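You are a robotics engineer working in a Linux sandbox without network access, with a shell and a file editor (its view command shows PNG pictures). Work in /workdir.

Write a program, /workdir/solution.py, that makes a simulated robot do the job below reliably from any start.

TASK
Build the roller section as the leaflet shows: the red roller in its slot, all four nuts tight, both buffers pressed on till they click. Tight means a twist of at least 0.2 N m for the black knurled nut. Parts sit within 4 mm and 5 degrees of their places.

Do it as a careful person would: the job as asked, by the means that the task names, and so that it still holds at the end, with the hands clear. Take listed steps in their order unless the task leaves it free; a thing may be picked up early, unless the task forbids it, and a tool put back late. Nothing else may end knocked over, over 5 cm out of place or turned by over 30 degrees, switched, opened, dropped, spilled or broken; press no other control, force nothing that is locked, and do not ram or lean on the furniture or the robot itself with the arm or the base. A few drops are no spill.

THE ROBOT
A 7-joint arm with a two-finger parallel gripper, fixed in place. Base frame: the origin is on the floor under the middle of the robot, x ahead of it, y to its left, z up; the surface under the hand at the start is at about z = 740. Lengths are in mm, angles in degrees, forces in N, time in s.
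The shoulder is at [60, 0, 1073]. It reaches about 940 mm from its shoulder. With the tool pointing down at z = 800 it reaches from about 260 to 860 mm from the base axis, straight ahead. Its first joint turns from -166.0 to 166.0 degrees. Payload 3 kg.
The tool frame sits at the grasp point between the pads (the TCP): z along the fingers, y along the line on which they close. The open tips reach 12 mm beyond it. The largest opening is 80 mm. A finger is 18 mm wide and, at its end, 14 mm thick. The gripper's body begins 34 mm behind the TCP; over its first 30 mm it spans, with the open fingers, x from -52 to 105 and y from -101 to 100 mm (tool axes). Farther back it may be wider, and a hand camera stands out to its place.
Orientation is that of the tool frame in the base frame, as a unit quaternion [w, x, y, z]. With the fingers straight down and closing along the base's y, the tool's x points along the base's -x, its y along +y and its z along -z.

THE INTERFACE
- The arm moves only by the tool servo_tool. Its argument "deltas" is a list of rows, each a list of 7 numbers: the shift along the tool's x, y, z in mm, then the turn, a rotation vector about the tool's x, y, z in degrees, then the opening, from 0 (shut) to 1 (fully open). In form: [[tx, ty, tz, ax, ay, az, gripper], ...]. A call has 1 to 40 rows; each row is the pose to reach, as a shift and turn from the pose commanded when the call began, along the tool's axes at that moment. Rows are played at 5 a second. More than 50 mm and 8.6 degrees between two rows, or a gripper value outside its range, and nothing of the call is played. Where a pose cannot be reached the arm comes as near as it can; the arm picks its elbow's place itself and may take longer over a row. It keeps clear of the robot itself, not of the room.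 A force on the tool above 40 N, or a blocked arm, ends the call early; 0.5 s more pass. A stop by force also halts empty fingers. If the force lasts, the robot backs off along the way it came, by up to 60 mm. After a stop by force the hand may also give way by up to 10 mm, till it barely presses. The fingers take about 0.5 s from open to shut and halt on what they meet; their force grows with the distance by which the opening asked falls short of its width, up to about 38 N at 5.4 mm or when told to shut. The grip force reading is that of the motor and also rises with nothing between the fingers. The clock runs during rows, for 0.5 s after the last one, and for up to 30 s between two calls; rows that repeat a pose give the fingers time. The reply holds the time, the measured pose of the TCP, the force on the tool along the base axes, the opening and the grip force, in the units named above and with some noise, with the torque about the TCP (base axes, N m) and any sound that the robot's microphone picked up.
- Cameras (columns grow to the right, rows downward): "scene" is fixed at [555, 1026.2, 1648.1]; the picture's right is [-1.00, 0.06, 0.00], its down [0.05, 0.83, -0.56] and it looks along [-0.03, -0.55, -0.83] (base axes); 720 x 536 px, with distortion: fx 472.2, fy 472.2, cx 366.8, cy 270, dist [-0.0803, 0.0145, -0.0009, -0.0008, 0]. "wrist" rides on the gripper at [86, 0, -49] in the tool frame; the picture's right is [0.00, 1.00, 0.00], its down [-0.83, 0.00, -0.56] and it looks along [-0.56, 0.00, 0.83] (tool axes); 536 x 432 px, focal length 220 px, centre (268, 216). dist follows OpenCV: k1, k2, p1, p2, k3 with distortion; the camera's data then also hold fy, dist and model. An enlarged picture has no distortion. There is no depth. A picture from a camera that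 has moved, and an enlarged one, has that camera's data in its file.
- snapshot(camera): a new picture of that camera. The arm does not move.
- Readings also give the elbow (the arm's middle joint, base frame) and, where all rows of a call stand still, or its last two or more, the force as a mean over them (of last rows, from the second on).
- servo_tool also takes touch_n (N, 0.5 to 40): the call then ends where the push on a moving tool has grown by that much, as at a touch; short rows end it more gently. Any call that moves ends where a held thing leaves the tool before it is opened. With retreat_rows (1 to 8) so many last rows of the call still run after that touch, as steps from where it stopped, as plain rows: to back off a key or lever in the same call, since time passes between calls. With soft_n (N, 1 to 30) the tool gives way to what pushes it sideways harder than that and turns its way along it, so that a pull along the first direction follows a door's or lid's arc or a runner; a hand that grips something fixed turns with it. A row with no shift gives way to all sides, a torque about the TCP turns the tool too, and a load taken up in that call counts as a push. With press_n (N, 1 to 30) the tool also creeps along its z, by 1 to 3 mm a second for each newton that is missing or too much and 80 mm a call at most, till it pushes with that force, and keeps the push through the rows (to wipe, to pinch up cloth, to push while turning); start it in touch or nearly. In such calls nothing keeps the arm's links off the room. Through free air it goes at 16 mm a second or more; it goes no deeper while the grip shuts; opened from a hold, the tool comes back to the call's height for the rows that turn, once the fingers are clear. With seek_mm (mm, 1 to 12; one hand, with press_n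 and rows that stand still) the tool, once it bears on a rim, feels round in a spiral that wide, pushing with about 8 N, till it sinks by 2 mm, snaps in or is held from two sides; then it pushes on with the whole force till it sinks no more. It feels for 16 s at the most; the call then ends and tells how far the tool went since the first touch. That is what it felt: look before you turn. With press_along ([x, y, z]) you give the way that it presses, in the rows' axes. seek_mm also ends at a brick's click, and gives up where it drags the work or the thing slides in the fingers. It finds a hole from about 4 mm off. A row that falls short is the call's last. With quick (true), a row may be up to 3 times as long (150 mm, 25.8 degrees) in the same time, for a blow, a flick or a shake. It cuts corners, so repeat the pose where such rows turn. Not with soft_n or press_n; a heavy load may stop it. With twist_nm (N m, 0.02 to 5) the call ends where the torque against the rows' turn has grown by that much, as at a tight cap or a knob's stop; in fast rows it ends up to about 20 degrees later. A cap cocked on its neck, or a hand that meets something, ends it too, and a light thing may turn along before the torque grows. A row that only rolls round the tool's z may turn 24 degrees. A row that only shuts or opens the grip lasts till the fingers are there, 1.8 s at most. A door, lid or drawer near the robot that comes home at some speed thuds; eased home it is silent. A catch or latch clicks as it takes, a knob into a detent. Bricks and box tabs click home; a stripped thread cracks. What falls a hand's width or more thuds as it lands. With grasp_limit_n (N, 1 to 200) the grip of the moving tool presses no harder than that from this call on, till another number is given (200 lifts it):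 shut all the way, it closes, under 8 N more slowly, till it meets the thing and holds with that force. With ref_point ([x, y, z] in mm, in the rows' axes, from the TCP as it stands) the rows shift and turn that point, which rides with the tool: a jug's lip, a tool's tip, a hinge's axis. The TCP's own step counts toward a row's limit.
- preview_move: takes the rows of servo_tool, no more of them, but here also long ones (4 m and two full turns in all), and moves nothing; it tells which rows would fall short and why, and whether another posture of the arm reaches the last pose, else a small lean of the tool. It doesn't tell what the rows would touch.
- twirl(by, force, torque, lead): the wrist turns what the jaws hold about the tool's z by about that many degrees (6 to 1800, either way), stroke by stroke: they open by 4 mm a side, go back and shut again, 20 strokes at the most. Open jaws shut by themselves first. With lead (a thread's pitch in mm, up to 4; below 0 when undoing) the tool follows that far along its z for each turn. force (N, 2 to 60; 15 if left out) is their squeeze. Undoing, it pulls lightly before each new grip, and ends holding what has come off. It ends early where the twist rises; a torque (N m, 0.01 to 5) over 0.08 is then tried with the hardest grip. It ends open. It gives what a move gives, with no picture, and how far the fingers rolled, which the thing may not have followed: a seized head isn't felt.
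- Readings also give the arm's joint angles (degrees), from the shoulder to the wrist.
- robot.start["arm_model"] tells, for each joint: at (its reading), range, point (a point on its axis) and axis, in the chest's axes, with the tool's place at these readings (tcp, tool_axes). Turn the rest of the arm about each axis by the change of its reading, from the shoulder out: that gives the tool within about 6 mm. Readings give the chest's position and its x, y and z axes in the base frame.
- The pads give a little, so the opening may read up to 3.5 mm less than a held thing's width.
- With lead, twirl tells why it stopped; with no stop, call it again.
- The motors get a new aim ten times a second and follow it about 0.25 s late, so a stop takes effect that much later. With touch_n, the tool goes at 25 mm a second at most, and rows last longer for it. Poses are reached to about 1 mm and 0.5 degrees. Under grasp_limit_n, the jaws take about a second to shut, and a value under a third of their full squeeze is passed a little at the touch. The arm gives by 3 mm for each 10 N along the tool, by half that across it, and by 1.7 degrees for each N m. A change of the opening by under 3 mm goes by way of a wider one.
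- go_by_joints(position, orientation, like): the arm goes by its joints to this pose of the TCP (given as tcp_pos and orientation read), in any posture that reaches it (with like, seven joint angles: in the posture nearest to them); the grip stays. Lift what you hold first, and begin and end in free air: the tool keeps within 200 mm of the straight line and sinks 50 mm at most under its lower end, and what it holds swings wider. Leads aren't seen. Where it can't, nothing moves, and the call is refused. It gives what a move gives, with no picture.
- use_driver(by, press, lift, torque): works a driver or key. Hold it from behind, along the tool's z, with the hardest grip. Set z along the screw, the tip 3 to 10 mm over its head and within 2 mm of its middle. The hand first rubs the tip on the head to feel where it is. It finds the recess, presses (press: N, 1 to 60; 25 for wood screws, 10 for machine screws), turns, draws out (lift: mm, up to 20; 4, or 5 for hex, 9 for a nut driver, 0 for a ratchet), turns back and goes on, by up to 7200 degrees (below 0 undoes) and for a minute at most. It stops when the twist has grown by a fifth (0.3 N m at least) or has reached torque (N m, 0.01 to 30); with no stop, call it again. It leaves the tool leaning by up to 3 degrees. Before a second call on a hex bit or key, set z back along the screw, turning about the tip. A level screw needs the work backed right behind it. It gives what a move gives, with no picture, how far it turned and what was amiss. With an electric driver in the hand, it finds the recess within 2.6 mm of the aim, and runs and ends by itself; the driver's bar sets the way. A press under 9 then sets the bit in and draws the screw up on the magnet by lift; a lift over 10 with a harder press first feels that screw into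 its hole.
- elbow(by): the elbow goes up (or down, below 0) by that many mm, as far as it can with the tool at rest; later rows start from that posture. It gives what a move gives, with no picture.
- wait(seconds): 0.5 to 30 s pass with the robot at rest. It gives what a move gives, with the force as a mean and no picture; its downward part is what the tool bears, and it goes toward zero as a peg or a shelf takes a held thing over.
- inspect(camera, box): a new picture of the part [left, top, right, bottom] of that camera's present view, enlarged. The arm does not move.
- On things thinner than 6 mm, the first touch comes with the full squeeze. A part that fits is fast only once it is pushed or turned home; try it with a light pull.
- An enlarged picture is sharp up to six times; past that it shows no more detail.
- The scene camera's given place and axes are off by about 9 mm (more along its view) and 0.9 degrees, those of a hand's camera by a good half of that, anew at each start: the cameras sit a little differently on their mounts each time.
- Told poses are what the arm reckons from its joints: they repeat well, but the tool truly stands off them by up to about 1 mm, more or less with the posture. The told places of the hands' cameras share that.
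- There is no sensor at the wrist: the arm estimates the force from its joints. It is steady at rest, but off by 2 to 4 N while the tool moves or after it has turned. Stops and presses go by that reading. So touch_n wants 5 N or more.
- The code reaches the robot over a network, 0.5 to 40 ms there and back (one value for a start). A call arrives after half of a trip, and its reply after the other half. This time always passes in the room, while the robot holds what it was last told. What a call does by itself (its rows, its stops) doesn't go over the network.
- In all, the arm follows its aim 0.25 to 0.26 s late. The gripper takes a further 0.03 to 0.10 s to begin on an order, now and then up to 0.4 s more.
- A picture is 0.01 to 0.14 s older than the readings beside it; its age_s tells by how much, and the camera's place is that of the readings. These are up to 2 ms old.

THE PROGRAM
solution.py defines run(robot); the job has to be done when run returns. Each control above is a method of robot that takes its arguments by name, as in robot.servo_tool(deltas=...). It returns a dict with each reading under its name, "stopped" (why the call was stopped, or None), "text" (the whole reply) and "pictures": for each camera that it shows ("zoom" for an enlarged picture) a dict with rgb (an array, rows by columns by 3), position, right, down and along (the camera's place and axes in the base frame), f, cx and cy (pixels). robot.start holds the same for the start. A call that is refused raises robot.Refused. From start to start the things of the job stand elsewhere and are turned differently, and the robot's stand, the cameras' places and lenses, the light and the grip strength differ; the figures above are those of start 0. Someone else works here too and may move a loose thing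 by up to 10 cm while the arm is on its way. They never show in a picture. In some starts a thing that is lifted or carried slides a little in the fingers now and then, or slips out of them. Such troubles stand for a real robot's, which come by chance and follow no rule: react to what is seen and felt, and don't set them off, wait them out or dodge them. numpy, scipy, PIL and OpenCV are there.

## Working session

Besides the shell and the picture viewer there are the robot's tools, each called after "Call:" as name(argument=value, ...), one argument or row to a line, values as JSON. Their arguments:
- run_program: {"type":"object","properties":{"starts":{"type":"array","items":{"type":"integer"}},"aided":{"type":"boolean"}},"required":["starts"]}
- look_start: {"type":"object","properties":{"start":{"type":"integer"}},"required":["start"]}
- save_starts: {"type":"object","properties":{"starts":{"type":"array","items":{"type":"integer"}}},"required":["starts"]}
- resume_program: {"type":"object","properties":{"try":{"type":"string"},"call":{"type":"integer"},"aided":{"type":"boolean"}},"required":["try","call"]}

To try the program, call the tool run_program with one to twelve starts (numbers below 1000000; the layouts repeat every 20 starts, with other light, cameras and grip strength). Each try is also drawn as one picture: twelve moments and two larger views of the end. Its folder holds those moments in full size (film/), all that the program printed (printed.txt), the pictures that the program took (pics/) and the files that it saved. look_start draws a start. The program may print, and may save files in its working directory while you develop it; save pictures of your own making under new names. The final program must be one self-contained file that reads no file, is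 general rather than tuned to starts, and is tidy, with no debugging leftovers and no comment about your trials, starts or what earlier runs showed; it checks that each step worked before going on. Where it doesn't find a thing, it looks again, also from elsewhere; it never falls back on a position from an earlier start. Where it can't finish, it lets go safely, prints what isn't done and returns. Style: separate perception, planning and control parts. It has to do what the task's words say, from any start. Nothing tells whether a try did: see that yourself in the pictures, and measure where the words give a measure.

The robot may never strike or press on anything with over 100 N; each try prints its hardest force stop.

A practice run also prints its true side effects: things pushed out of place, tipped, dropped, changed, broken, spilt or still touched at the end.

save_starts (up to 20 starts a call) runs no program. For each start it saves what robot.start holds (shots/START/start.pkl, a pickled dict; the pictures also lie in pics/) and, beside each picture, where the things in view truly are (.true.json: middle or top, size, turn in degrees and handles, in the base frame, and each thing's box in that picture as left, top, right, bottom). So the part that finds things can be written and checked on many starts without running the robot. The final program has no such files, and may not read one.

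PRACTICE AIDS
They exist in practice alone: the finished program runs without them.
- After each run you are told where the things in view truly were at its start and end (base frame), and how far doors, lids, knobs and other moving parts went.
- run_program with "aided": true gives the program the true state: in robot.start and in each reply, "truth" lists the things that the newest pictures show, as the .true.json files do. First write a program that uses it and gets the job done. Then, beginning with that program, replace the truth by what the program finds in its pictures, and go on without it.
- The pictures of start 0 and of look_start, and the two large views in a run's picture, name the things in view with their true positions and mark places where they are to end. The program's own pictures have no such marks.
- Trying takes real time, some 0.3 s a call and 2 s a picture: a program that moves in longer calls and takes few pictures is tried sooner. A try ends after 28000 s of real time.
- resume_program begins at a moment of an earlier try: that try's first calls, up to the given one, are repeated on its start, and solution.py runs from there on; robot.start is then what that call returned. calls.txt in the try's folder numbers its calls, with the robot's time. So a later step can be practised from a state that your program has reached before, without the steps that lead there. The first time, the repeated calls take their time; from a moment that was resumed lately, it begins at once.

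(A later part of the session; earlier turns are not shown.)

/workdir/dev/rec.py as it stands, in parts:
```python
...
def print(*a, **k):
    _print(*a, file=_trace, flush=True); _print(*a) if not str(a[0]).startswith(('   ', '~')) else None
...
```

Call:
run_program(
  starts=[200,201,202,203,204,205,206,207,208,209,210,214],
)

```text
start 200: the program ran to its end; ended at 1206 s after 737 calls; force stops 0; side effects: none; picture: runs/064_start200/film.png
truly, at the start (base frame, mm): grey drum roller middle [695.0, 90.0, 770.0], turned 135.0 degrees; grey drum roller middle [599.0, 186.0, 770.0], turned 135.0 degrees; grey drum roller middle [827.0, 170.0, 770.0], turned 135.0 degrees; red brake roller middle [647.0, 138.0, 770.0], turned 135.0 degrees; grey drum roller middle [779.0, 218.0, 770.0], turned 135.0 degrees; blue keeper bar middle [430.0, 416.0, 758.0], turned 135.0 degrees; blue keeper bar middle [386.0, 376.0, 758.0], turned 132.0 degrees; black knurled nut middle [383.0, 671.0, 753.0], turned 135.0 degrees; black knurled nut middle [343.0, 711.0, 753.0], turned 135.0 degrees; yellow end buffer middle [286.0, 739.0, 768.0], turned 131.0 degrees; black knurled nut middle [343.0, 612.0, 753.0], turned 138.0 degrees; black knurled nut middle [313.0, 652.0, 753.0], turned 143.0 degrees; yellow end buffer middle [261.0, 706.0, 768.0], turned 130.0 degrees; leaflet middle [296.0, 268.0, 873.0], turned 135.0 degrees
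truly, at the end (base frame, mm): grey drum roller middle [650.0, 349.0, 782.0], turned 135.0 degrees; grey drum roller middle [605.0, 394.0, 782.0], turned 135.0 degrees; grey drum roller middle [559.0, 439.0, 782.0], turned 135.0 degrees; red brake roller middle [515.0, 484.0, 782.0], turned 135.0 degrees; grey drum roller middle [469.0, 529.0, 782.0], turned 135.0 degrees; blue keeper bar middle [591.0, 471.0, 790.0], turned 135.0 degrees; blue keeper bar middle [526.0, 406.0, 790.0], turned 135.0 degrees; black knurled nut middle [722.0, 339.0, 800.0], turned 114.0 degrees; black knurled nut middle [459.0, 602.0, 800.0], turned 113.0 degrees; yellow end buffer middle [422.0, 602.0, 810.0], turned 131.0 degrees; black knurled nut middle [658.0, 275.0, 800.0], turned 116.0 degrees; black knurled nut middle [395.0, 538.0, 800.0], turned 120.0 degrees; yellow end buffer middle [395.0, 576.0, 810.0], turned 85.0 degrees; leaflet middle [296.0, 268.0, 873.0], turned 135.0 degrees
The roller section is built.

start 201: the program ran to its end; ended at 1250 s after 778 calls; force stops 0; side effects: none; picture: runs/064_start201/film.png
truly, at the start (base frame, mm): grey drum roller middle [555.0, -428.0, 770.0], turned 90.0 degrees; grey drum roller middle [555.0, -292.0, 770.0], turned 90.0 degrees; grey drum roller middle [705.0, -464.0, 770.0], turned 90.0 degrees; red brake roller middle [555.0, -360.0, 770.0], turned 90.0 degrees; grey drum roller middle [705.0, -396.0, 770.0], turned 90.0 degrees; blue keeper bar middle [591.0, 23.0, 758.0], turned 87.0 degrees; blue keeper bar middle [535.0, 29.0, 758.0], turned 88.0 degrees; black knurled nut middle [754.0, 217.0, 753.0], turned 85.0 degrees; black knurled nut middle [729.0, 274.0, 753.0], turned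 95.0 degrees; yellow end buffer middle [758.0, 325.0, 768.0], turned 81.0 degrees; black knurled nut middle [702.0, 206.0, 753.0], turned 91.0 degrees; black knurled nut middle [685.0, 260.0, 753.0], turned 90.0 degrees; yellow end buffer middle [692.0, 330.0, 768.0], turned 83.0 degrees; leaflet middle [392.0, -70.0, 873.0], turned 89.0 degrees
truly, at the end (base frame, mm): grey drum roller middle [706.0, -213.0, 782.0], turned 90.0 degrees; grey drum roller middle [706.0, -149.0, 782.0], turned 90.0 degrees; grey drum roller middle [706.0, -85.0, 782.0], turned 90.0 degrees; red brake roller middle [706.0, -21.0, 782.0], turned 90.0 degrees; grey drum roller middle [706.0, 43.0, 782.0], turned 90.0 degrees; blue keeper bar middle [751.0, -85.0, 790.0], turned 90.0 degrees; blue keeper bar middle [660.0, -85.0, 790.0], turned 90.0 degrees; black knurled nut middle [750.0, -271.0, 800.0], turned 60.0 degrees; black knurled nut middle [750.0, 101.0, 800.0], turned 70.0 degrees; yellow end buffer middle [724.0, 128.0, 810.0], turned 81.0 degrees; black knurled nut middle [660.0, 101.0, 800.0], turned 65.0 degrees; black knurled nut middle [660.0, -271.0, 800.0], turned 65.0 degrees; yellow end buffer middle [686.0, 128.0, 810.0], turned 128.0 degrees; leaflet middle [392.0, -70.0, 873.0], turned 89.0 degrees
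roller 5: the part slipped out of the fingers
nut 3: the part slipped out of the fingers
The roller section is built.

start 202: the program ran to its end; ended at 1175 s after 747 calls; force stops 0; side effects: none; picture: runs/064_start202/film.png
truly, at the start (base frame, mm): grey drum roller middle [695.0, 90.0, 770.0], turned 135.0 degrees; grey drum roller middle [599.0, 186.0, 770.0], turned 135.0 degrees; grey drum roller middle [827.0, 170.0, 770.0], turned 135.0 degrees; red brake roller middle [647.0, 138.0, 770.0], turned 135.0 degrees; grey drum roller middle [779.0, 218.0, 770.0], turned 135.0 degrees; blue keeper bar middle [427.0, 415.0, 758.0], turned 130.0 degrees; blue keeper bar middle [393.0, 379.0, 758.0], turned 135.0 degrees; black knurled nut middle [381.0, 650.0, 753.0], turned 132.0 degrees; black knurled nut middle [355.0, 690.0, 753.0], turned 141.0 degrees; yellow end buffer middle [304.0, 748.0, 768.0], turned 134.0 degrees; black knurled nut middle [340.0, 629.0, 753.0], turned 135.0 degrees; black knurled nut middle [301.0, 668.0, 753.0], turned 135.0 degrees; yellow end buffer middle [253.0, 695.0, 768.0], turned 133.0 degrees; leaflet middle [333.0, 219.0, 873.0], turned 133.0 degrees
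truly, at the end (base frame, mm): grey drum roller middle [650.0, 349.0, 782.0], turned 135.0 degrees; grey drum roller middle [605.0, 394.0, 782.0], turned 135.0 degrees; grey drum roller middle [559.0, 439.0, 782.0], turned 135.0 degrees; red brake roller middle [514.0, 484.0, 782.0], turned 135.0 degrees; grey drum roller middle [469.0, 529.0, 782.0], turned 135.0 degrees; blue keeper bar middle [591.0, 471.0, 790.0], turned 135.0 degrees; blue keeper bar middle [526.0, 407.0, 790.0], turned 135.0 degrees; black knurled nut middle [722.0, 339.0, 800.0], turned 110.0 degrees; black knurled nut middle [459.0, 602.0, 800.0], turned 119.0 degrees; yellow end buffer middle [422.0, 602.0, 810.0], turned 134.0 degrees; black knurled nut middle [658.0, 275.0, 800.0], turned 115.0 degrees; black knurled nut middle [395.0, 538.0, 800.0], turned 112.0 degrees; yellow end buffer middle [395.0, 576.0, 810.0], turned 88.0 degrees; leaflet middle [333.0, 219.0, 873.0], turned 133.0 degrees
The roller section is built.

start 203: the program ran to its end; ended at 1236 s after 738 calls; force stops 0; side effects: none; picture: runs/064_start203/film.png
truly, at the start (base frame, mm): grey drum roller middle [695.0, 90.0, 770.0], turned 135.0 degrees; grey drum roller middle [599.0, 186.0, 770.0], turned 135.0 degrees; grey drum roller middle [827.0, 170.0, 770.0], turned 135.0 degrees; red brake roller middle [647.0, 138.0, 770.0], turned 135.0 degrees; grey drum roller middle [779.0, 218.0, 770.0], turned 135.0 degrees; blue keeper bar middle [436.0, 429.0, 758.0], turned 135.0 degrees; blue keeper bar middle [387.0, 369.0, 758.0], turned 135.0 degrees; black knurled nut middle [383.0, 671.0, 753.0], turned 135.0 degrees; black knurled nut middle [359.0, 709.0, 753.0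], turned 135.0 degrees; yellow end buffer middle [320.0, 747.0, 768.0], turned 132.0 degrees; black knurled nut middle [337.0, 612.0, 753.0], turned 137.0 degrees; black knurled nut middle [294.0, 684.0, 753.0], turned 136.0 degrees; yellow end buffer middle [272.0, 730.0, 768.0], turned 131.0 degrees; leaflet middle [297.0, 271.0, 873.0], turned 134.0 degrees
truly, at the end (base frame, mm): grey drum roller middle [650.0, 349.0, 782.0], turned 135.0 degrees; grey drum roller middle [605.0, 394.0, 782.0], turned 135.0 degrees; grey drum roller middle [560.0, 439.0, 782.0], turned 135.0 degrees; red brake roller middle [514.0, 485.0, 782.0], turned 135.0 degrees; grey drum roller middle [468.0, 530.0, 782.0], turned 135.0 degrees; blue keeper bar middle [591.0, 471.0, 790.0], turned 135.0 degrees; blue keeper bar middle [526.0, 406.0, 790.0], turned 135.0 degrees; black knurled nut middle [722.0, 339.0, 800.0], turned 113.0 degrees; black knurled nut middle [459.0, 602.0, 800.0], turned 112.0 degrees; yellow end buffer middle [421.0, 602.0, 810.0], turned 128.0 degrees; black knurled nut middle [658.0, 275.0, 800.0], turned 113.0 degrees; black knurled nut middle [395.0, 538.0, 800.0], turned 129.0 degrees; yellow end buffer middle [395.0, 576.0, 810.0], turned 176.0 degrees; leaflet middle [297.0, 271.0, 873.0], turned 134.0 degrees
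buffer 1: the part slipped out of the fingers
The roller section is built.

start 204: the program ran to its end; ended at 1221 s after 742 calls; force stops 0; side effects: none; picture: runs/064_start204/film.png
truly, at the start (base frame, mm): grey drum roller middle [695.0, 90.0, 770.0], turned 135.0 degrees; grey drum roller middle [599.0, 186.0, 770.0], turned 135.0 degrees; grey drum roller middle [827.0, 170.0, 770.0], turned 135.0 degrees; red brake roller middle [647.0, 138.0, 770.0], turned 135.0 degrees; grey drum roller middle [779.0, 218.0, 770.0], turned 135.0 degrees; blue keeper bar middle [417.0, 445.0, 758.0], turned 132.0 degrees; blue keeper bar middle [361.0, 390.0, 758.0], turned 132.0 degrees; black knurled nut middle [383.0, 671.0, 753.0], turned 135.0 degrees; black knurled nut middle [341.0, 695.0, 753.0], turned 124.0 degrees; yellow end buffer middle [321.0, 748.0, 768.0], turned 138.0 degrees; black knurled nut middle [355.0, 623.0, 753.0], turned 135.0 degrees; black knurled nut middle [301.0, 668.0, 753.0], turned 135.0 degrees; yellow end buffer middle [273.0, 717.0, 768.0], turned 136.0 degrees; leaflet middle [340.0, 220.0, 873.0], turned 135.0 degrees
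truly, at the end (base frame, mm): grey drum roller middle [650.0, 348.0, 782.0], turned 135.0 degrees; grey drum roller middle [605.0, 394.0, 782.0], turned 135.0 degrees; grey drum roller middle [559.0, 439.0, 782.0], turned 135.0 degrees; red brake roller middle [514.0, 484.0, 782.0], turned 135.0 degrees; grey drum roller middle [469.0, 529.0, 782.0], turned 135.0 degrees; blue keeper bar middle [591.0, 471.0, 790.0], turned 135.0 degrees; blue keeper bar middle [528.0, 406.0, 790.0], turned 135.0 degrees; black knurled nut middle [722.0, 339.0, 800.0], turned 117.0 degrees; black knurled nut middle [395.0, 538.0, 800.0], turned 107.0 degrees; yellow end buffer middle [422.0, 602.0, 810.0], turned 138.0 degrees; black knurled nut middle [459.0, 602.0, 800.0], turned 133.0 degrees; black knurled nut middle [658.0, 275.0, 800.0], turned 118.0 degrees; yellow end buffer middle [395.0, 576.0, 810.0], turned 91.0 degrees; leaflet middle [340.0, 220.0, 873.0], turned 135.0 degrees
The roller section is built.

start 205: the program ran to its end; ended at 863 s after 464 calls; force stops 0; side effects: none; picture: runs/064_start205/film.png
truly, at the start (base frame, mm): grey drum roller middle [695.0, 90.0, 770.0], turned 135.0 degrees; grey drum roller middle [599.0, 186.0, 770.0], turned 135.0 degrees; grey drum roller middle [827.0, 170.0, 770.0], turned 135.0 degrees; red brake roller middle [647.0, 138.0, 770.0], turned 135.0 degrees; grey drum roller middle [779.0, 218.0, 770.0], turned 135.0 degrees; blue keeper bar middle [436.0, 417.0, 758.0], turned 138.0 degrees; blue keeper bar middle [393.0, 373.0, 758.0], turned 135.0 degrees; black knurled nut middle [383.0, 671.0, 753.0], turned 135.0 degrees; black knurled nut middle [337.0, 727.0, 753.0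], turned 131.0 degrees; yellow end buffer middle [289.0, 743.0, 768.0], turned 131.0 degrees; black knurled nut middle [340.0, 629.0, 753.0], turned 135.0 degrees; black knurled nut middle [301.0, 668.0, 753.0], turned 135.0 degrees; yellow end buffer middle [274.0, 700.0, 768.0], turned 139.0 degrees; leaflet middle [340.0, 220.0, 873.0], turned 135.0 degrees
truly, at the end (base frame, mm): grey drum roller middle [650.0, 349.0, 782.0], turned 135.0 degrees; grey drum roller middle [604.0, 394.0, 782.0], turned 135.0 degrees; grey drum roller middle [559.0, 440.0, 782.0], turned 135.0 degrees; red brake roller middle [514.0, 484.0, 782.0], turned 135.0 degrees; grey drum roller middle [469.0, 530.0, 782.0], turned 135.0 degrees; blue keeper bar middle [591.0, 471.0, 791.0], turned 135.0 degrees; blue keeper bar middle [528.0, 407.0, 791.0], turned 135.0 degrees; black knurled nut middle [383.0, 671.0, 753.0], turned 135.0 degrees; black knurled nut middle [337.0, 727.0, 753.0], turned 131.0 degrees; yellow end buffer middle [289.0, 743.0, 768.0], turned 131.0 degrees; black knurled nut middle [340.0, 629.0, 753.0], turned 135.0 degrees; black knurled nut middle [301.0, 668.0, 753.0], turned 135.0 degrees; yellow end buffer middle [274.0, 700.0, 768.0], turned 139.0 degrees; leaflet middle [340.0, 220.0, 873.0], turned 135.0 degrees
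roller 1: the part slipped out of the fingers
bar 2: bar 2 is not in its place
bar 2: the bar caught on something
bar 2: the hand has no room to take the keeper bar
bar 2: the bar caught on something
bar 2: the hand has no room to take the keeper bar
bar 2: the hand has no room to take the keeper bar
bar 2: the hand has no room to take the keeper bar
bar 2: the hand has no room to take the keeper bar
bar 2: the hand has no room to take the keeper bar
bar 2: the hand has no room to take the keeper bar
Stopped: bar 2 could not be fitted. Not done: bar 2, nut 1, nut 2, nut 3, nut 4, buffer 1, buffer 2.

start 206: the program ran to its end; ended at 1421 s after 826 calls; force stops 0; side effects: none; picture: runs/064_start206/film.png
truly, at the start (base frame, mm): grey drum roller middle [695.0, 90.0, 770.0], turned 135.0 degrees; grey drum roller middle [599.0, 186.0, 770.0], turned 135.0 degrees; grey drum roller middle [827.0, 170.0, 770.0], turned 135.0 degrees; red brake roller middle [647.0, 138.0, 770.0], turned 135.0 degrees; grey drum roller middle [779.0, 218.0, 770.0], turned 135.0 degrees; blue keeper bar middle [430.0, 416.0, 758.0], turned 135.0 degrees; blue keeper bar middle [391.0, 378.0, 758.0], turned 135.0 degrees; black knurled nut middle [386.0, 687.0, 753.0], turned 133.0 degrees; black knurled nut middle [332.0, 723.0, 753.0], turned 133.0 degrees; yellow end buffer middle [290.0, 757.0, 768.0], turned 135.0 degrees; black knurled nut middle [357.0, 629.0, 753.0], turned 130.0 degrees; black knurled nut middle [314.0, 651.0, 753.0], turned 145.0 degrees; yellow end buffer middle [258.0, 693.0, 768.0], turned 149.0 degrees; leaflet middle [304.0, 253.0, 873.0], turned 137.0 degrees
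truly, at the end (base frame, mm): grey drum roller middle [650.0, 349.0, 782.0], turned 135.0 degrees; grey drum roller middle [604.0, 394.0, 782.0], turned 135.0 degrees; grey drum roller middle [559.0, 439.0, 782.0], turned 135.0 degrees; red brake roller middle [514.0, 485.0, 782.0], turned 135.0 degrees; grey drum roller middle [469.0, 530.0, 782.0], turned 135.0 degrees; blue keeper bar middle [591.0, 471.0, 790.0], turned 135.0 degrees; blue keeper bar middle [526.0, 406.0, 790.0], turned 135.0 degrees; black knurled nut middle [722.0, 339.0, 800.0], turned 108.0 degrees; black knurled nut middle [459.0, 602.0, 800.0], turned 107.0 degrees; yellow end buffer middle [421.0, 602.0, 810.0], turned 143.0 degrees; black knurled nut middle [395.0, 538.0, 800.0], turned 90.0 degrees; black knurled nut middle [658.0, 275.0, 800.0], turned 120.0 degrees; yellow end buffer middle [395.0, 576.0, 810.0], turned -167.0 degrees; leaflet middle [304.0, 253.0, 873.0], turned 137.0 degrees
roller 1: the part slipped out of the fingers
nut 3: the nut is not where it was
nut 4: nut 4 did not go down into its place
nut 4: nut 4 did not go down into its place
nut 4: nut 4 did not go down into its place
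The roller section is built.

start 207: the program ran to its end; ended at 1200 s after 728 calls; force stops 1, the hardest at 40 N; side effects: none; picture: runs/064_start207/film.png
truly, at the start (base frame, mm): grey drum roller middle [555.0, -428.0, 770.0], turned 90.0 degrees; grey drum roller middle [555.0, -292.0, 770.0], turned 90.0 degrees; grey drum roller middle [705.0, -464.0, 770.0], turned 90.0 degrees; red brake roller middle [555.0, -360.0, 770.0], turned 90.0 degrees; grey drum roller middle [705.0, -396.0, 770.0], turned 90.0 degrees; blue keeper bar middle [589.0, -9.0, 758.0], turned 90.0 degrees; blue keeper bar middle [513.0, 21.0, 744.0], turned 91.0 degrees; black knurled nut middle [728.0, 214.0, 753.0], turned 95.0 degrees; black knurled nut middle [745.0, 260.0, 753.0], turned 90.0 degrees; yellow end buffer middle [759.0, 325.0, 768.0], turned 90.0 degrees; black knurled nut middle [685.0, 204.0, 753.0], turned 90.0 degrees; black knurled nut middle [685.0, 260.0, 753.0], turned 90.0 degrees; yellow end buffer middle [698.0, 306.0, 768.0], turned 112.0 degrees; leaflet middle [388.0, -67.0, 873.0], turned 90.0 degrees
truly, at the end (base frame, mm): grey drum roller middle [706.0, -213.0, 782.0], turned 90.0 degrees; grey drum roller middle [706.0, -149.0, 782.0], turned 90.0 degrees; grey drum roller middle [706.0, -85.0, 782.0], turned 90.0 degrees; red brake roller middle [706.0, -21.0, 782.0], turned 90.0 degrees; grey drum roller middle [706.0, 43.0, 782.0], turned 90.0 degrees; blue keeper bar middle [751.0, -86.0, 790.0], turned 90.0 degrees; blue keeper bar middle [660.0, -85.0, 790.0], turned 90.0 degrees; black knurled nut middle [750.0, 101.0, 800.0], turned 70.0 degrees; black knurled nut middle [750.0, -271.0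, 800.0], turned 52.0 degrees; yellow end buffer middle [724.0, 128.0, 810.0], turned 101.0 degrees; black knurled nut middle [660.0, -271.0, 800.0], turned 65.0 degrees; black knurled nut middle [660.0, 101.0, 800.0], turned 67.0 degrees; yellow end buffer middle [686.0, 128.0, 810.0], turned 70.0 degrees; leaflet middle [388.0, -67.0, 873.0], turned 90.0 degrees
The roller section is built.

start 208: the program ran to its end; ended at 1169 s after 706 calls; force stops 0; side effects: none; picture: runs/064_start208/film.png
truly, at the start (base frame, mm): grey drum roller middle [695.0, 90.0, 770.0], turned 135.0 degrees; grey drum roller middle [599.0, 186.0, 770.0], turned 135.0 degrees; grey drum roller middle [827.0, 170.0, 770.0], turned 135.0 degrees; red brake roller middle [647.0, 138.0, 770.0], turned 135.0 degrees; grey drum roller middle [779.0, 218.0, 770.0], turned 135.0 degrees; blue keeper bar middle [422.0, 417.0, 758.0], turned 132.0 degrees; blue keeper bar middle [392.0, 369.0, 758.0], turned 136.0 degrees; black knurled nut middle [368.0, 661.0, 753.0], turned 129.0 degrees; black knurled nut middle [343.0, 711.0, 753.0], turned 135.0 degrees; yellow end buffer middle [297.0, 729.0, 768.0], turned 138.0 degrees; black knurled nut middle [336.0, 613.0, 753.0], turned 129.0 degrees; black knurled nut middle [315.0, 679.0, 753.0], turned 137.0 degrees; yellow end buffer middle [261.0, 708.0, 768.0], turned 135.0 degrees; leaflet middle [297.0, 258.0, 873.0], turned 134.0 degrees
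truly, at the end (base frame, mm): grey drum roller middle [650.0, 348.0, 782.0], turned 135.0 degrees; grey drum roller middle [605.0, 394.0, 782.0], turned 135.0 degrees; grey drum roller middle [559.0, 440.0, 782.0], turned 135.0 degrees; red brake roller middle [514.0, 485.0, 782.0], turned 135.0 degrees; grey drum roller middle [469.0, 530.0, 782.0], turned 135.0 degrees; blue keeper bar middle [591.0, 471.0, 790.0], turned 135.0 degrees; blue keeper bar middle [527.0, 406.0, 790.0], turned 135.0 degrees; black knurled nut middle [459.0, 602.0, 800.0], turned 107.0 degrees; black knurled nut middle [722.0, 339.0, 800.0], turned 113.0 degrees; yellow end buffer middle [421.0, 602.0, 810.0], turned 138.0 degrees; black knurled nut middle [395.0, 538.0, 800.0], turned 79.0 degrees; black knurled nut middle [658.0, 275.0, 800.0], turned 115.0 degrees; yellow end buffer middle [395.0, 576.0, 810.0], turned -180.0 degrees; leaflet middle [297.0, 258.0, 873.0], turned 134.0 degrees
The roller section is built.

start 209: the program ran to its end; ended at 1189 s after 692 calls; force stops 0; side effects: none; picture: runs/064_start209/film.png
truly, at the start (base frame, mm): grey drum roller middle [695.0, 90.0, 770.0], turned 135.0 degrees; grey drum roller middle [599.0, 186.0, 770.0], turned 135.0 degrees; grey drum roller middle [827.0, 170.0, 770.0], turned 135.0 degrees; red brake roller middle [647.0, 138.0, 770.0], turned 135.0 degrees; grey drum roller middle [779.0, 218.0, 770.0], turned 135.0 degrees; blue keeper bar middle [435.0, 417.0, 758.0], turned 133.0 degrees; blue keeper bar middle [401.0, 382.0, 758.0], turned 136.0 degrees; black knurled nut middle [375.0, 657.0, 753.0], turned 131.0 degrees; black knurled nut middle [337.0, 695.0, 753.0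], turned 143.0 degrees; yellow end buffer middle [286.0, 753.0, 768.0], turned 142.0 degrees; black knurled nut middle [340.0, 612.0, 753.0], turned 129.0 degrees; black knurled nut middle [301.0, 668.0, 753.0], turned 135.0 degrees; yellow end buffer middle [275.0, 700.0, 768.0], turned 139.0 degrees; leaflet middle [340.0, 220.0, 873.0], turned 135.0 degrees
truly, at the end (base frame, mm): grey drum roller middle [650.0, 349.0, 782.0], turned 135.0 degrees; grey drum roller middle [604.0, 394.0, 782.0], turned 135.0 degrees; grey drum roller middle [559.0, 439.0, 782.0], turned 135.0 degrees; red brake roller middle [514.0, 484.0, 782.0], turned 135.0 degrees; grey drum roller middle [469.0, 529.0, 782.0], turned 135.0 degrees; blue keeper bar middle [591.0, 471.0, 790.0], turned 135.0 degrees; blue keeper bar middle [526.0, 407.0, 790.0], turned 135.0 degrees; black knurled nut middle [722.0, 339.0, 800.0], turned 105.0 degrees; black knurled nut middle [459.0, 602.0, 800.0], turned 127.0 degrees; yellow end buffer middle [422.0, 602.0, 810.0], turned 143.0 degrees; black knurled nut middle [658.0, 275.0, 800.0], turned 123.0 degrees; black knurled nut middle [395.0, 538.0, 800.0], turned 121.0 degrees; yellow end buffer middle [395.0, 576.0, 810.0], turned 94.0 degrees; leaflet middle [340.0, 220.0, 873.0], turned 135.0 degrees
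roller 2: the part slipped out of the fingers
The roller section is built.

start 210: the program ran to its end; ended at 1229 s after 725 calls; force stops 0; side effects: none; picture: runs/064_start210/film.png
truly, at the start (base frame, mm): grey drum roller middle [695.0, 90.0, 770.0], turned 135.0 degrees; grey drum roller middle [599.0, 186.0, 770.0], turned 135.0 degrees; grey drum roller middle [827.0, 170.0, 770.0], turned 135.0 degrees; red brake roller middle [647.0, 138.0, 770.0], turned 135.0 degrees; grey drum roller middle [779.0, 218.0, 770.0], turned 135.0 degrees; blue keeper bar middle [437.0, 414.0, 758.0], turned 138.0 degrees; blue keeper bar middle [395.0, 370.0, 758.0], turned 135.0 degrees; black knurled nut middle [367.0, 664.0, 753.0], turned 139.0 degrees; black knurled nut middle [319.0, 716.0, 753.0], turned 153.0 degrees; yellow end buffer middle [288.0, 751.0, 768.0], turned 133.0 degrees; black knurled nut middle [340.0, 629.0, 753.0], turned 135.0 degrees; black knurled nut middle [301.0, 668.0, 753.0], turned 135.0 degrees; yellow end buffer middle [259.0, 706.0, 768.0], turned 137.0 degrees; leaflet middle [313.0, 254.0, 873.0], turned 132.0 degrees
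truly, at the end (base frame, mm): grey drum roller middle [650.0, 349.0, 782.0], turned 135.0 degrees; grey drum roller middle [605.0, 394.0, 782.0], turned 135.0 degrees; grey drum roller middle [559.0, 439.0, 782.0], turned 135.0 degrees; red brake roller middle [514.0, 485.0, 782.0], turned 135.0 degrees; grey drum roller middle [469.0, 530.0, 782.0], turned 135.0 degrees; blue keeper bar middle [591.0, 471.0, 790.0], turned 135.0 degrees; blue keeper bar middle [526.0, 407.0, 790.0], turned 135.0 degrees; black knurled nut middle [722.0, 339.0, 800.0], turned 118.0 degrees; black knurled nut middle [459.0, 602.0, 800.0], turned 129.0 degrees; yellow end buffer middle [422.0, 602.0, 810.0], turned 133.0 degrees; black knurled nut middle [658.0, 275.0, 800.0], turned 112.0 degrees; black knurled nut middle [395.0, 538.0, 800.0], turned 130.0 degrees; yellow end buffer middle [395.0, 576.0, 810.0], turned 93.0 degrees; leaflet middle [313.0, 254.0, 873.0], turned 132.0 degrees
nut 1: the nut is not where it was
The roller section is built.

start 214: the program ran to its end; ended at 1141 s after 713 calls; force stops 0; side effects: none; picture: runs/064_start214/film.png
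truly, at the start (base frame, mm): grey drum roller middle [555.0, -428.0, 770.0], turned 90.0 degrees; grey drum roller middle [555.0, -292.0, 770.0], turned 90.0 degrees; grey drum roller middle [705.0, -464.0, 770.0], turned 90.0 degrees; red brake roller middle [555.0, -360.0, 770.0], turned 90.0 degrees; grey drum roller middle [705.0, -396.0, 770.0], turned 90.0 degrees; blue keeper bar middle [598.0, -10.0, 758.0], turned 90.0 degrees; blue keeper bar middle [551.0, -4.0, 758.0], turned 91.0 degrees; black knurled nut middle [732.0, 216.0, 753.0], turned 88.0 degrees; black knurled nut middle [745.0, 260.0, 753.0], turned 90.0 degrees; yellow end buffer middle [725.0, 303.0, 768.0], turned 90.0 degrees; black knurled nut middle [673.0, 218.0, 753.0], turned 86.0 degrees; black knurled nut middle [685.0, 260.0, 753.0], turned 90.0 degrees; yellow end buffer middle [670.0, 301.0, 768.0], turned 93.0 degrees; leaflet middle [396.0, -85.0, 873.0], turned 90.0 degrees
truly, at the end (base frame, mm): grey drum roller middle [706.0, -149.0, 782.0], turned 90.0 degrees; grey drum roller middle [706.0, -213.0, 782.0], turned 90.0 degrees; grey drum roller middle [706.0, -85.0, 782.0], turned 90.0 degrees; red brake roller middle [706.0, -21.0, 782.0], turned 90.0 degrees; grey drum roller middle [706.0, 43.0, 782.0], turned 90.0 degrees; blue keeper bar middle [751.0, -84.0, 790.0], turned 90.0 degrees; blue keeper bar middle [659.0, -84.0, 790.0], turned 90.0 degrees; black knurled nut middle [750.0, -271.0, 800.0], turned 68.0 degrees; black knurled nut middle [750.0, 101.0, 800.0], turned 69.0 degrees; yellow end buffer middle [724.0, 128.0, 810.0], turned 90.0 degrees; black knurled nut middle [660.0, -271.0, 800.0], turned 66.0 degrees; black knurled nut middle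 [660.0, 101.0, 800.0], turned 69.0 degrees; yellow end buffer middle [686.0, 128.0, 810.0], turned 138.0 degrees; leaflet middle [396.0, -85.0, 873.0], turned 90.0 degrees
The roller section is built.
```

View /workdir/runs/064_start205/film.png

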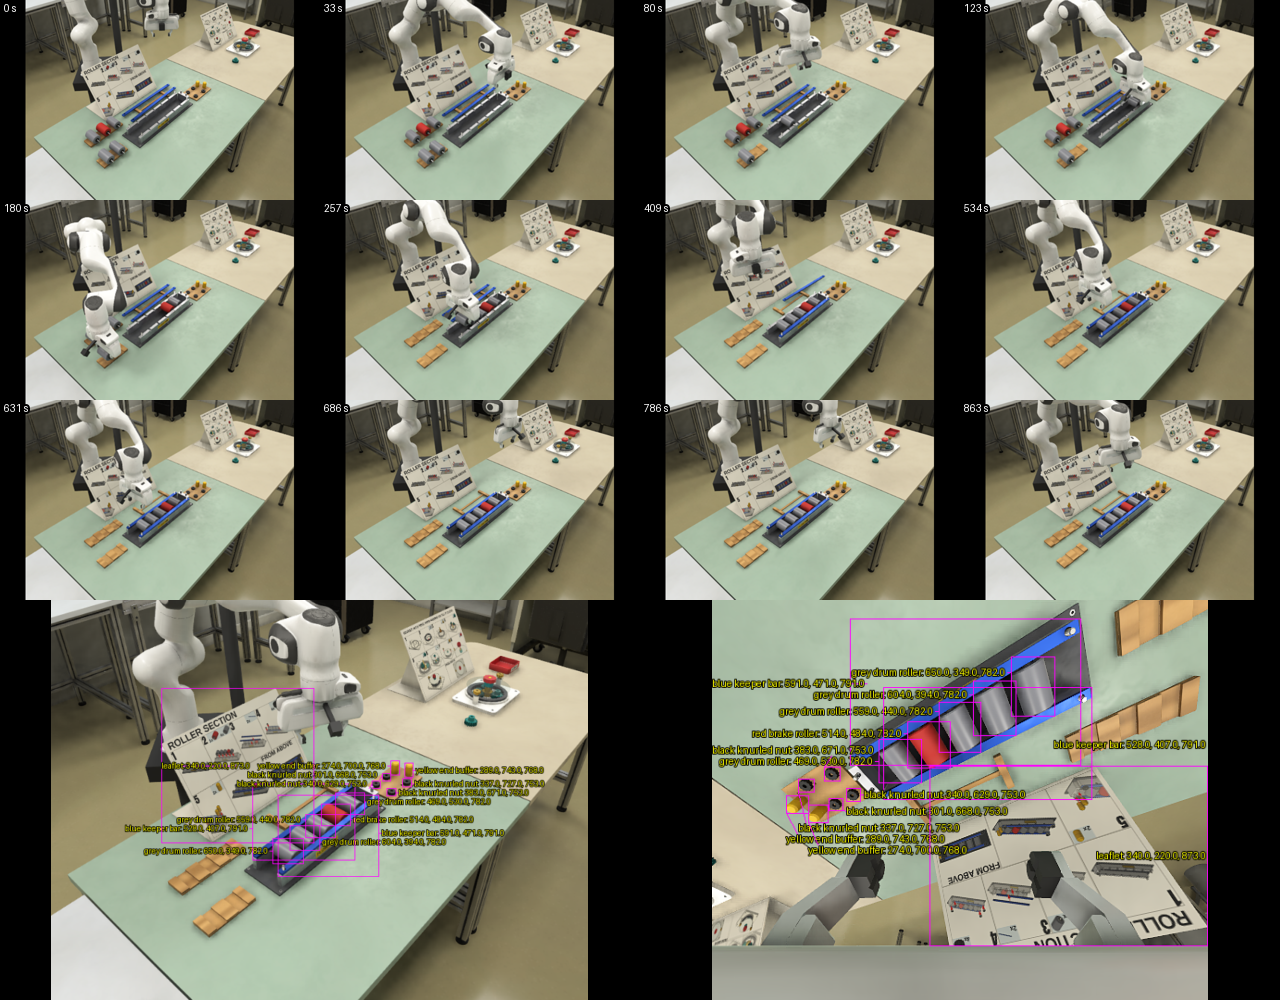

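```bash
cd /workdir; ls runs/064_start205 runs/064_start205/pics | head -20; wc -l runs/064_start205/calls.txt; sed -n 175,300p runs/064_start205/calls.txt | cut -c1-150
```

```text
runs/064_start205:
calls.txt
film
film.png
pics
printed.txt
solution.py

runs/064_start205/pics:
000_scene.json
000_scene.png
000_wrist.json
000_wrist.png
002_scene.json
002_scene.png
006_wrist.json
006_wrist.png
008_wrist.json
008_wrist.png
011_wrist.json
464 runs/064_start205/calls.txt
175 302.2 s inspect
176 302.2 s inspect
177 305.8 s servo_tool
178 308.4 s servo_tool
179 308.4 s snapshot
180 311.1 s servo_tool
181 312.4 s servo_tool
182 314.2 s servo_tool
183 315.9 s servo_tool
184 318.6 s servo_tool
185 320.1 s servo_tool
186 321.3 s servo_tool
187 321.3 s snapshot
188 321.4 s inspect
189 321.4 s inspect
190 321.5 s inspect
191 322.7 s servo_tool
192 322.8 s snapshot
193 322.8 s inspect
194 322.8 s inspect
195 322.9 s inspect
196 324.1 s servo_tool
197 324.2 s snapshot
198 324.2 s inspect
199 324.3 s inspect
200 324.3 s inspect
201 325.6 s servo_tool
202 328.5 s servo_tool
203 328.5 s snapshot
204 328.6 s inspect
205 328.6 s inspect
206 328.7 s inspect
207 330.3 s servo_tool
208 332.4 s servo_tool
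209 333.8 s servo_tool
210 336.3 s servo_tool
211 336.3 s snapshot
212 336.4 s inspect
213 336.4 s inspect
214 336.5 s inspect
215 338.8 s servo_tool
216 338.8 s snapshot
217 338.9 s inspect
218 338.9 s inspect
219 340.1 s servo_tool
220 340.1 s snapshot
221 340.2 s inspect
222 340.2 s inspect
223 344.5 s servo_tool
224 346.2 s servo_tool
225 347.6 s servo_tool
226 349.8 s servo_tool
227 351.5 s servo_tool
228 352.8 s servo_tool
229 355.1 s servo_tool
230 357.0 s servo_tool
231 358.3 s servo_tool
232 360.6 s servo_tool
233 362.3 s servo_tool
234 363.6 s servo_tool
235 365.9 s servo_tool
236 367.6 s servo_tool
237 368.9 s servo_tool
238 370.7 s servo_tool
239 373.5 s servo_tool
240 373.5 s snapshot
241 373.5 s inspect
242 373.6 s inspect
243 375.6 s servo_tool
244 375.6 s snapshot
245 375.7 s inspect
246 375.7 s inspect
247 384.3 s servo_tool
248 387.0 s servo_tool
249 387.1 s snapshot
250 389.7 s servo_tool
251 391.0 s servo_tool
252 392.0 s servo_tool
253 399.9 s servo_tool
254 401.2 s servo_tool
255 403.2 s servo_tool
256 409.0 s servo_tool
257 409.0 s snapshot
258 412.6 s servo_tool
259 412.6 s snapshot
260 415.2 s servo_tool
261 415.2 s snapshot
262 416.6 s snapshot
263 429.2 s servo_tool
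264 429.2 s snapshot
265 429.3 s inspect
266 429.3 s inspect
267 431.1 s servo_tool
268 431.2 s snapshot
269 431.2 s inspect
270 431.3 s inspect
271 434.8 s servo_tool
272 437.4 s servo_tool
273 437.5 s snapshot
274 440.1 s servo_tool
275 441.5 s servo_tool
276 443.2 s servo_tool
277 444.9 s servo_tool
278 448.3 s servo_tool
279 449.8 s servo_tool
280 450.9 s servo_tool
281 451.0 s snapshot
282 451.0 s inspect
283 451.1 s inspect
284 451.1 s inspect
285 452.3 s servo_tool
286 455.1 s servo_tool
287 455.1 s snapshot
288 455.1 s inspect
289 455.2 s inspect
290 455.2 s inspect
291 456.9 s servo_tool
292 459.2 s servo_tool
293 460.7 s servo_tool
294 463.2 s servo_tool
295 463.3 s snapshot
296 463.3 s inspect
297 463.4 s inspect
298 463.4 s inspect
299 465.7 s servo_tool
300 466.7 s elbow
```

```bash
cd /workdir; sed -n 300,350p runs/064_start205/calls.txt | cut -c1-60 | paste - - -; ls runs/064_start205/pics | grep png | awk -F_ '$1>=280 && $1<=335' | tr '\n' ' '; cat src/1_perception.py | sed -n 215,439p
```

```text
300 466.7 s elbow	301 466.7 s snapshot	302 466.8 s inspect
303 466.8 s inspect	304 468.8 s servo_tool	305 468.9 s snapshot
306 468.9 s inspect	307 468.9 s inspect	308 471.0 s servo_tool
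309 473.2 s servo_tool	310 473.2 s snapshot	311 473.3 s inspect
312 473.3 s inspect	313 475.3 s servo_tool	314 475.4 s snapshot
315 475.4 s inspect	316 475.4 s inspect	317 482.7 s servo_tool
318 485.4 s servo_tool	319 485.4 s snapshot	320 487.8 s servo_tool
321 489.2 s servo_tool	322 490.1 s servo_tool	323 491.6 s servo_tool
324 492.9 s servo_tool	325 494.8 s servo_tool	326 499.0 s servo_tool
327 499.1 s snapshot	328 501.6 s servo_tool	329 501.7 s snapshot
330 505.6 s servo_tool	331 505.7 s snapshot	332 507.0 s snapshot
333 527.0 s servo_tool	334 531.9 s servo_tool	335 531.9 s snapshot
336 532.0 s inspect	337 532.0 s inspect	338 533.8 s servo_tool
339 533.9 s snapshot	340 533.9 s inspect	341 533.9 s inspect
342 540.0 s servo_tool	343 545.4 s servo_tool	344 545.4 s snapshot
345 549.0 s servo_tool	346 549.0 s snapshot	347 551.6 s servo_tool
348 551.6 s snapshot	349 552.9 s snapshot	350 566.4 s servo_tool
280_zoom.png 284_wrist.png 293_wrist.png 295_wrist.png 297_wrist.png 298_scene.png 300_wrist.png 301_zoom.png 302_zoom.png 304_wrist.png 305_zoom.png 306_zoom.png 309_wrist.png 318_wrist.png 319_zoom.png 320_zoom.png 321_zoom.png 324_wrist.png 325_zoom.png 326_zoom.png 327_zoom.png 332_wrist.png 333_zoom.png 335_zoom.png         return Part(kind, pose)
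    spread = np.repeat(np.array(doubt, float), (2, 1, 3))
    if kind.round_axis is not None:
        spread[3 + kind.round_axis] = 0

    def place(x):
        return Pose(pose.p + x[:3], pose.R @ turn(x[3:]))

    return Part(kind, *align(views, kind.faces, place, spread, lambda _: solids, reaches))


class Chart:
    """A map of a level rectangle of the bench, on which patterns of colour are sought."""

    def __init__(self, pose, half, cell):
        self.pose, self.half, self.cell = pose, np.array(half), cell
        xs, ys = (np.arange(-h, h + cell / 2, cell) for h in half)
        self.shape, self.points = (len(xs), len(ys)), pose(grid(xs, ys, (0,)))

    def paint(self, views, colour, height, solids=()):
        """How much of the colour the views show at that height: from -1 to 1, and 0 where none sees it."""
        points = self.points + self.pose.z * height
        total, count = np.zeros(self.shape), np.zeros(self.shape)
        for view in views:
            shown = view.shows(points, solids).reshape(self.shape)
            total += shown * (2 * likeness(colour, view.sample(view.project(points).reshape(*self.shape, 2))) - 1)
            count += shown
        return (total / np.maximum(count, 1)).astype(np.float32)

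    def gaps(self, taken):
        """Each cell's distance from the nearest one that is taken."""
        return self.cell * (cv2.distanceTransform((~taken).astype(np.uint8), cv2.DIST_L2, 3) - 0.5)

    def kernel(self, patches, yaw):
        size = int(max(np.hypot(*np.max(np.abs([low, high]), axis=0)) for low, high, _ in patches) / self.cell) + 1
        steps = np.arange(-size, size + 1) * self.cell
        q = (grid(steps, steps, (0,)) @ turn(Z * yaw))[:, :2]
        label = np.full(len(q), -1)
        for index, (low, high, _) in enumerate(patches):
            label[((q >= low) & (q <= high)).all(axis=1)] = index
        kernel = sum(weight * (label == k) / max(np.sum(label == k), 1) for k, (*_, weight) in enumerate(patches))
        return kernel.reshape(len(steps), -1).astype(np.float32)

    def matches(self, views, pattern, yaws, spacing, solids=()):
        """Yields the poses that suit a pattern, best first. Its layers are (colour, height, patches), and a
        patch is (low corner, high corner, weight); later patches cover earlier ones."""
        layers = [(self.paint(views, colour, height, solids), patches) for colour, height, patches in pattern]
        scores = np.array([sum(cv2.filter2D(paint, -1, self.kernel(patches, yaw), borderType=cv2.BORDER_CONSTANT)
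                               for paint, patches in layers).ravel() for yaw in yaws])
        best = scores.max(axis=0) / sum(abs(patch[2]) for _, patches in layers for patch in patches)
        while best.max() > 0.15:
            k = best.argmax()
            pose = Pose(self.points[k], self.pose.R @ turn(Z * yaws[scores[:, k].argmax()]))
            yield pose
            best[(abs(pose.local(self.points)[:, :2]) <= spacing).all(axis=1)] = 0


FRAME_PATTERN = [
    ('bench', 15, [((-265, -110), (265, 110), 1), ((-235, -80), (235, 80), 0)]),
    ('dark', 15, [((-250, -95), (250, 95), -1), ((-220, -66), (220, 66), 0), ((-190, -25), (190, 25), 1)]),
    ('steel', RAIL_TOP, [((-195, -52), (195, -38), 0.5), ((-195, 38), (195, 52), 0.5),
                         ((204, -30), (222, 30), 0.4), ((-222, -30), (-204, 30), -0.4)])]


def leaflet_pattern():
    layers = [('paper', 0, [((-LEAFLET_HALF, -20), (LEAFLET_HALF, -2), -1)])]
    for height in (10, 50, 100):
        y = height * np.tan(np.radians(LEAFLET_LEAN))
        layers.append(('paper', height, [((-LEAFLET_HALF - 30, y - 6), (LEAFLET_HALF + 30, y + 6), -0.4),
                                         ((-LEAFLET_HALF, y - 6), (LEAFLET_HALF, y + 6), 0.6)]))
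    return layers


def spot_frame(view, chart):
    """Roughly where the frame stands, or None. The likeliest places by colour are tried against the edges."""
    matches = itertools.islice(chart.matches([view], FRAME_PATTERN, np.arange(0, 360, 4), (50, 50)), 8)
    fits = [align([view], PLAIN_FRAME, pose.nudged, (15, 15, 4, 0.1, 0.1, 3), frame_solids, (14, 10, 7, 4))
            for pose in matches]
    pose, seen = max(fits, key=lambda fit: fit[1], default=(None, 0))
    return upright((*pose.p[:2], BENCH_Z), heading(pose.x)) if seen > 0.55 else None


def fit_frame(views, faces, frame, spread, camera_spread, reaches):
    """Fits the frame to one camera's views, and with it that camera's correction."""
    camera, correction = views[0].camera, views[0].camera.correction

    def place(x):
        camera.correction = correction.nudged(x[6:])
        return frame.nudged(x[:6])

    return align(views, faces, place, np.concatenate([spread, camera_spread]), frame_solids, reaches)


def true_up_wrist(views, frame):
    """Fits the frame and the hand camera to each other. Returns the frame's pose and how well it is borne out."""
    frame = upright((*frame.p[:2], BENCH_Z), heading(frame.x))
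    for faces, reaches in ((PLAIN_FRAME, (14, 10, 7, 4, 2.5)), (SLOTTED_FRAME, (2.5, 1.5, 1.5))):
        frame, seen = fit_frame(views, faces, frame, (10, 10, 0.1, 0.05, 0.05, 2), (5, 5, 7, 0.6, 0.6, 0.6), reaches)
    return frame, seen


def aim_scene(view, frame):
    """Corrects the scene camera roughly, so that it sees the frame where the frame is."""
    apparent = spot_frame(view, Chart(frame, (300, 300), 6)) or frame
    view.camera.correction = view.told.inverse() @ frame @ apparent.inverse() @ view.pose


def true_up_scene(views, frame):
    """Fits the scene camera to the frame: first to its plate, and at last to its upper faces alone."""
    stages = (PLAIN_FRAME[:2], (12, 10, 8, 5)), (PLAIN_FRAME, (5, 3, 2)), (SLOTTED_FRAME[1:], (3, 2, 1.5, 1.5))
    for faces, reaches in stages:
        fit_frame(views, faces, frame, np.zeros(6), (8, 8, 15, 0.8, 0.8, 0.8), reaches)


def find_leaflet(views, chart):
    """The leaflet's stand, from views of its front, or None."""
    for pose in itertools.islice(chart.matches(views, leaflet_pattern(), np.arange(0, 360, 3), (100, 100)), 5):
        pose, seen = align(views, LEAFLET_FACES, pose.nudged, (15, 15, 1, 0.3, 0.1, 3), lambda _: (), (20, 12, 6, 3, 2))
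        if seen > 0.55:
            return pose
    return None


def read_red_slot(views, leaflet):
    """The slot in which the leaflet's view from above shows the red roller, or None."""
    chart = Chart(leaflet @ SHEET @ Pose(TOP_VIEW_MIDDLE), TOP_VIEW_HALF, 0.5)
    across = chart.pose.local(chart.points)[:, 0]
    bars, red, buffers = (across[chart.paint(views, colour, 0).ravel() > 0] for colour in ('blue', 'red', 'yellow'))
    if len(bars) < 400 or len(red) < 200 or len(buffers) < 30:
        return None
    left, right = np.percentile(bars, [0.5, 99.5])
    middle, scale = (left + right) / 2, 2 * (STUD_X - NUT.half[0]) / (right - left)
    along = (np.median(red) - middle) * scale * np.sign(np.median(buffers) - middle)
    slot = int(abs(SLOTS - along).argmin())
    return slot if abs(SLOTS[slot] - along) < 20 else None


def candidates(views, kind, count, chart, world):
    """Yields, for each level and attitude in which a part of the kind can lie, the likeliest few on the chart."""
    screens = leaflet_solids(world.leaflet) + world.assembly()
    colours = ('grey', 'lit grey') if kind is GREY_ROLLER else (kind.faces[0].colour,)
    for tipped, rise, colour in itertools.product((0, 90), LEVELS, colours):
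        half = abs(turn(X * tipped) @ kind.half)
        core = np.maximum(half[:2] - 3, 4)
        pattern = [(colour, rise + half[2],
                    [(-half[:2] - 11, half[:2] + 11, -0.7), (-half[:2] - 3, half[:2] + 3, 0), (-core, core, 1)])]
        yaws = [0] if half[0] == half[1] else np.arange(0, 180, 2 if kind is BAR else 15)
        matches = chart.matches(views, pattern, yaws, (2 * half[0] - 8, 2 * half[1] + 2), screens)
        fits = [refit(views, kind, pose @ Pose(Z * (rise + half[2]), turn(X * tipped)), (6, 6, 5), screens, WIDE)
                for pose in itertools.islice((pose for pose in matches if world.in_range(pose.p)), count)]
        yield [part for part in fits if part.seen > kind.proof and world.has_room_for(part)]


def find_parts(views, kind, count, chart, world):
    """Up to count loose parts of a kind. The usual ways for them to lie are tried first."""
    pool, parts = [], []
    for more in candidates(views, kind, count + 7, chart, world) if count else ():
        pool, parts = sorted(pool + more, key=world.credit, reverse=True), []
        for part in pool:
            if not any(part.overlaps(other, views) for other in parts + world.fitted if other.kind is kind):
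                parts.append(part)
        if len(parts) >= count and world.credit(parts[count - 1]) > kind.sure:
            break
    return parts[:count]


def measure(views, part, world):
    """A loose part's pose from close views. If it does not lie as it seemed to, the spot is searched afresh.
    A bar is also tried shifted lengthwise, since the rim of a hole can pass for its end."""
    kind, solids = part.kind, world.solids(without=part)

    def best_fit(guesses):
        turns = {BAR: (0, 90), BUFFER: (0, 180)}.get(kind, (0,))
        starts = [squared(Part(kind, guess.pose @ Pose(R=turn(X * angle))), 45 if kind is BAR else 10)
                  for guess in guesses for angle in turns]
        fits = [refit(views, kind, start.pose, (5, 5, 4), solids, WIDE)
                for start in starts if kind is not BUFFER or start.pose.z[2] > -0.7]
        return max(fits, key=lambda fit: fit.seen)

    found = best_fit([part])
    if kind is BAR:
        found = best_fit([part, *[found.at(found.pose.shifted(by * found.pose.x)) for by in (0, HOLE_RIM, -HOLE_RIM)]])
    elif found.seen < kind.sure:
        spot = Chart(upright((*part.pose.p[:2], BENCH_Z)), (2.5 * max(kind.half),) * 2, 2)
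        others = [other for more in candidates(views, kind, 2, spot, world) for other in more
                  if np.linalg.norm(level(other.pose.p - part.pose.p)) < 30]
        found = best_fit([part, *others])
    return squared(found, 12 if kind is BAR else 4)


def squared(part, within):
    """The part set level, if it is within so many degrees of that; a bar keeps the slope of its length."""
    up = unit(Z - part.pose.x * part.pose.x[2]) if part.kind is BAR else Z
    tip = min((shortest_turn(axis, up) for axis in (*part.pose.R.T, *-part.pose.R.T)), key=np.linalg.norm)
    return part.at(part.pose.turned(tip)) if np.linalg.norm(tip) <= within else part


class Wood:
    """Where the racks, the rest and the tray are. The thin lath that runs along the rest is lower than they."""

    TOPS = (12.0, 4.5)

    def __init__(self, views, chart, solids):
        wooden = chart.paint(views, 'wood', self.TOPS[0], solids) >= 0.2
        _, patches = cv2.connectedComponents(wooden.astype(np.uint8))
        wooden &= np.bincount(patches.ravel())[patches] >= 12
        broad = cv2.morphologyEx(wooden.astype(np.uint8), cv2.MORPH_OPEN, np.ones((1, 7))) > 0
        self.chart, self.gaps = chart, np.dstack([chart.gaps(broad), chart.gaps(wooden)])

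    def distance(self, points):
        q = self.chart.pose.local(points)
        cells = np.clip(np.round((q[:, :2] + self.chart.half) / self.chart.cell), 0, np.array(self.chart.shape) - 1)
        return np.maximum(self.gaps[tuple(cells.astype(int).T)], q[:, 2:] - self.TOPS).min(axis=1)


def open_spots(views, chart, world):
    """A few roomy places on the bare bench that are in front of the leaflet and easy to reach."""
    room = chart.gaps(chart.paint(views, 'bench', 0, world.solids()) < 0.1).ravel()
    room[world.leaflet.local(chart.points)[:, 1] > -55] = 0
    room[np.linalg.norm(level(chart.points - SHOULDER), axis=1) > 665] = 0
    spots = []
    while room.max() > 40 and len(spots) < 4:
        spots.append(chart.points[room.argmax()])
        room[np.linalg.norm(chart.points - spots[-1], axis=1) < 70] = 0
    return spots
```

```bash
cd /workdir; python3 - <<'E'
import glob,os,cv2,numpy as np
run='runs/064_start205'
calls=[l.split() for l in open(run+'/calls.txt')]
pc=[int(c[0]) for c in calls if c[3] in('snapshot','inspect')]
fs=[f for f in sorted(glob.glob(run+'/pics/*.png')) if not os.path.basename(f).startswith('000')]
print(len(pc),len(fs))
M=dict(zip(pc,fs))
sel=[k for k in pc if 287<=k<=316]
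print([(k,os.path.basename(M[k])) for k in sel])
ims=[]
for k in sel[:16]:
    im=cv2.resize(cv2.imread(M[k]),(480,387),interpolation=cv2.INTER_AREA); cv2.putText(im,str(k),(5,25),0,0.8,(0,0,255),2); ims.append(im)
cv2.imwrite('/tmp/a.png',np.vstack([np.hstack(ims[k:k+4]) for k in range(0,16,4)]))
E
```

```text
207 207
[(287, '324_wrist.png'), (288, '325_zoom.png'), (289, '326_zoom.png'), (290, '327_zoom.png'), (295, '332_wrist.png'), (296, '333_zoom.png'), (297, '335_zoom.png'), (298, '336_zoom.png'), (301, '339_wrist.png'), (302, '340_zoom.png'), (303, '341_zoom.png'), (305, '343_wrist.png'), (306, '344_zoom.png'), (307, '345_zoom.png'), (310, '348_wrist.png'), (311, '349_zoom.png'), (312, '350_zoom.png'), (314, '352_wrist.png'), (315, '353_zoom.png'), (316, '354_zoom.png')]
```

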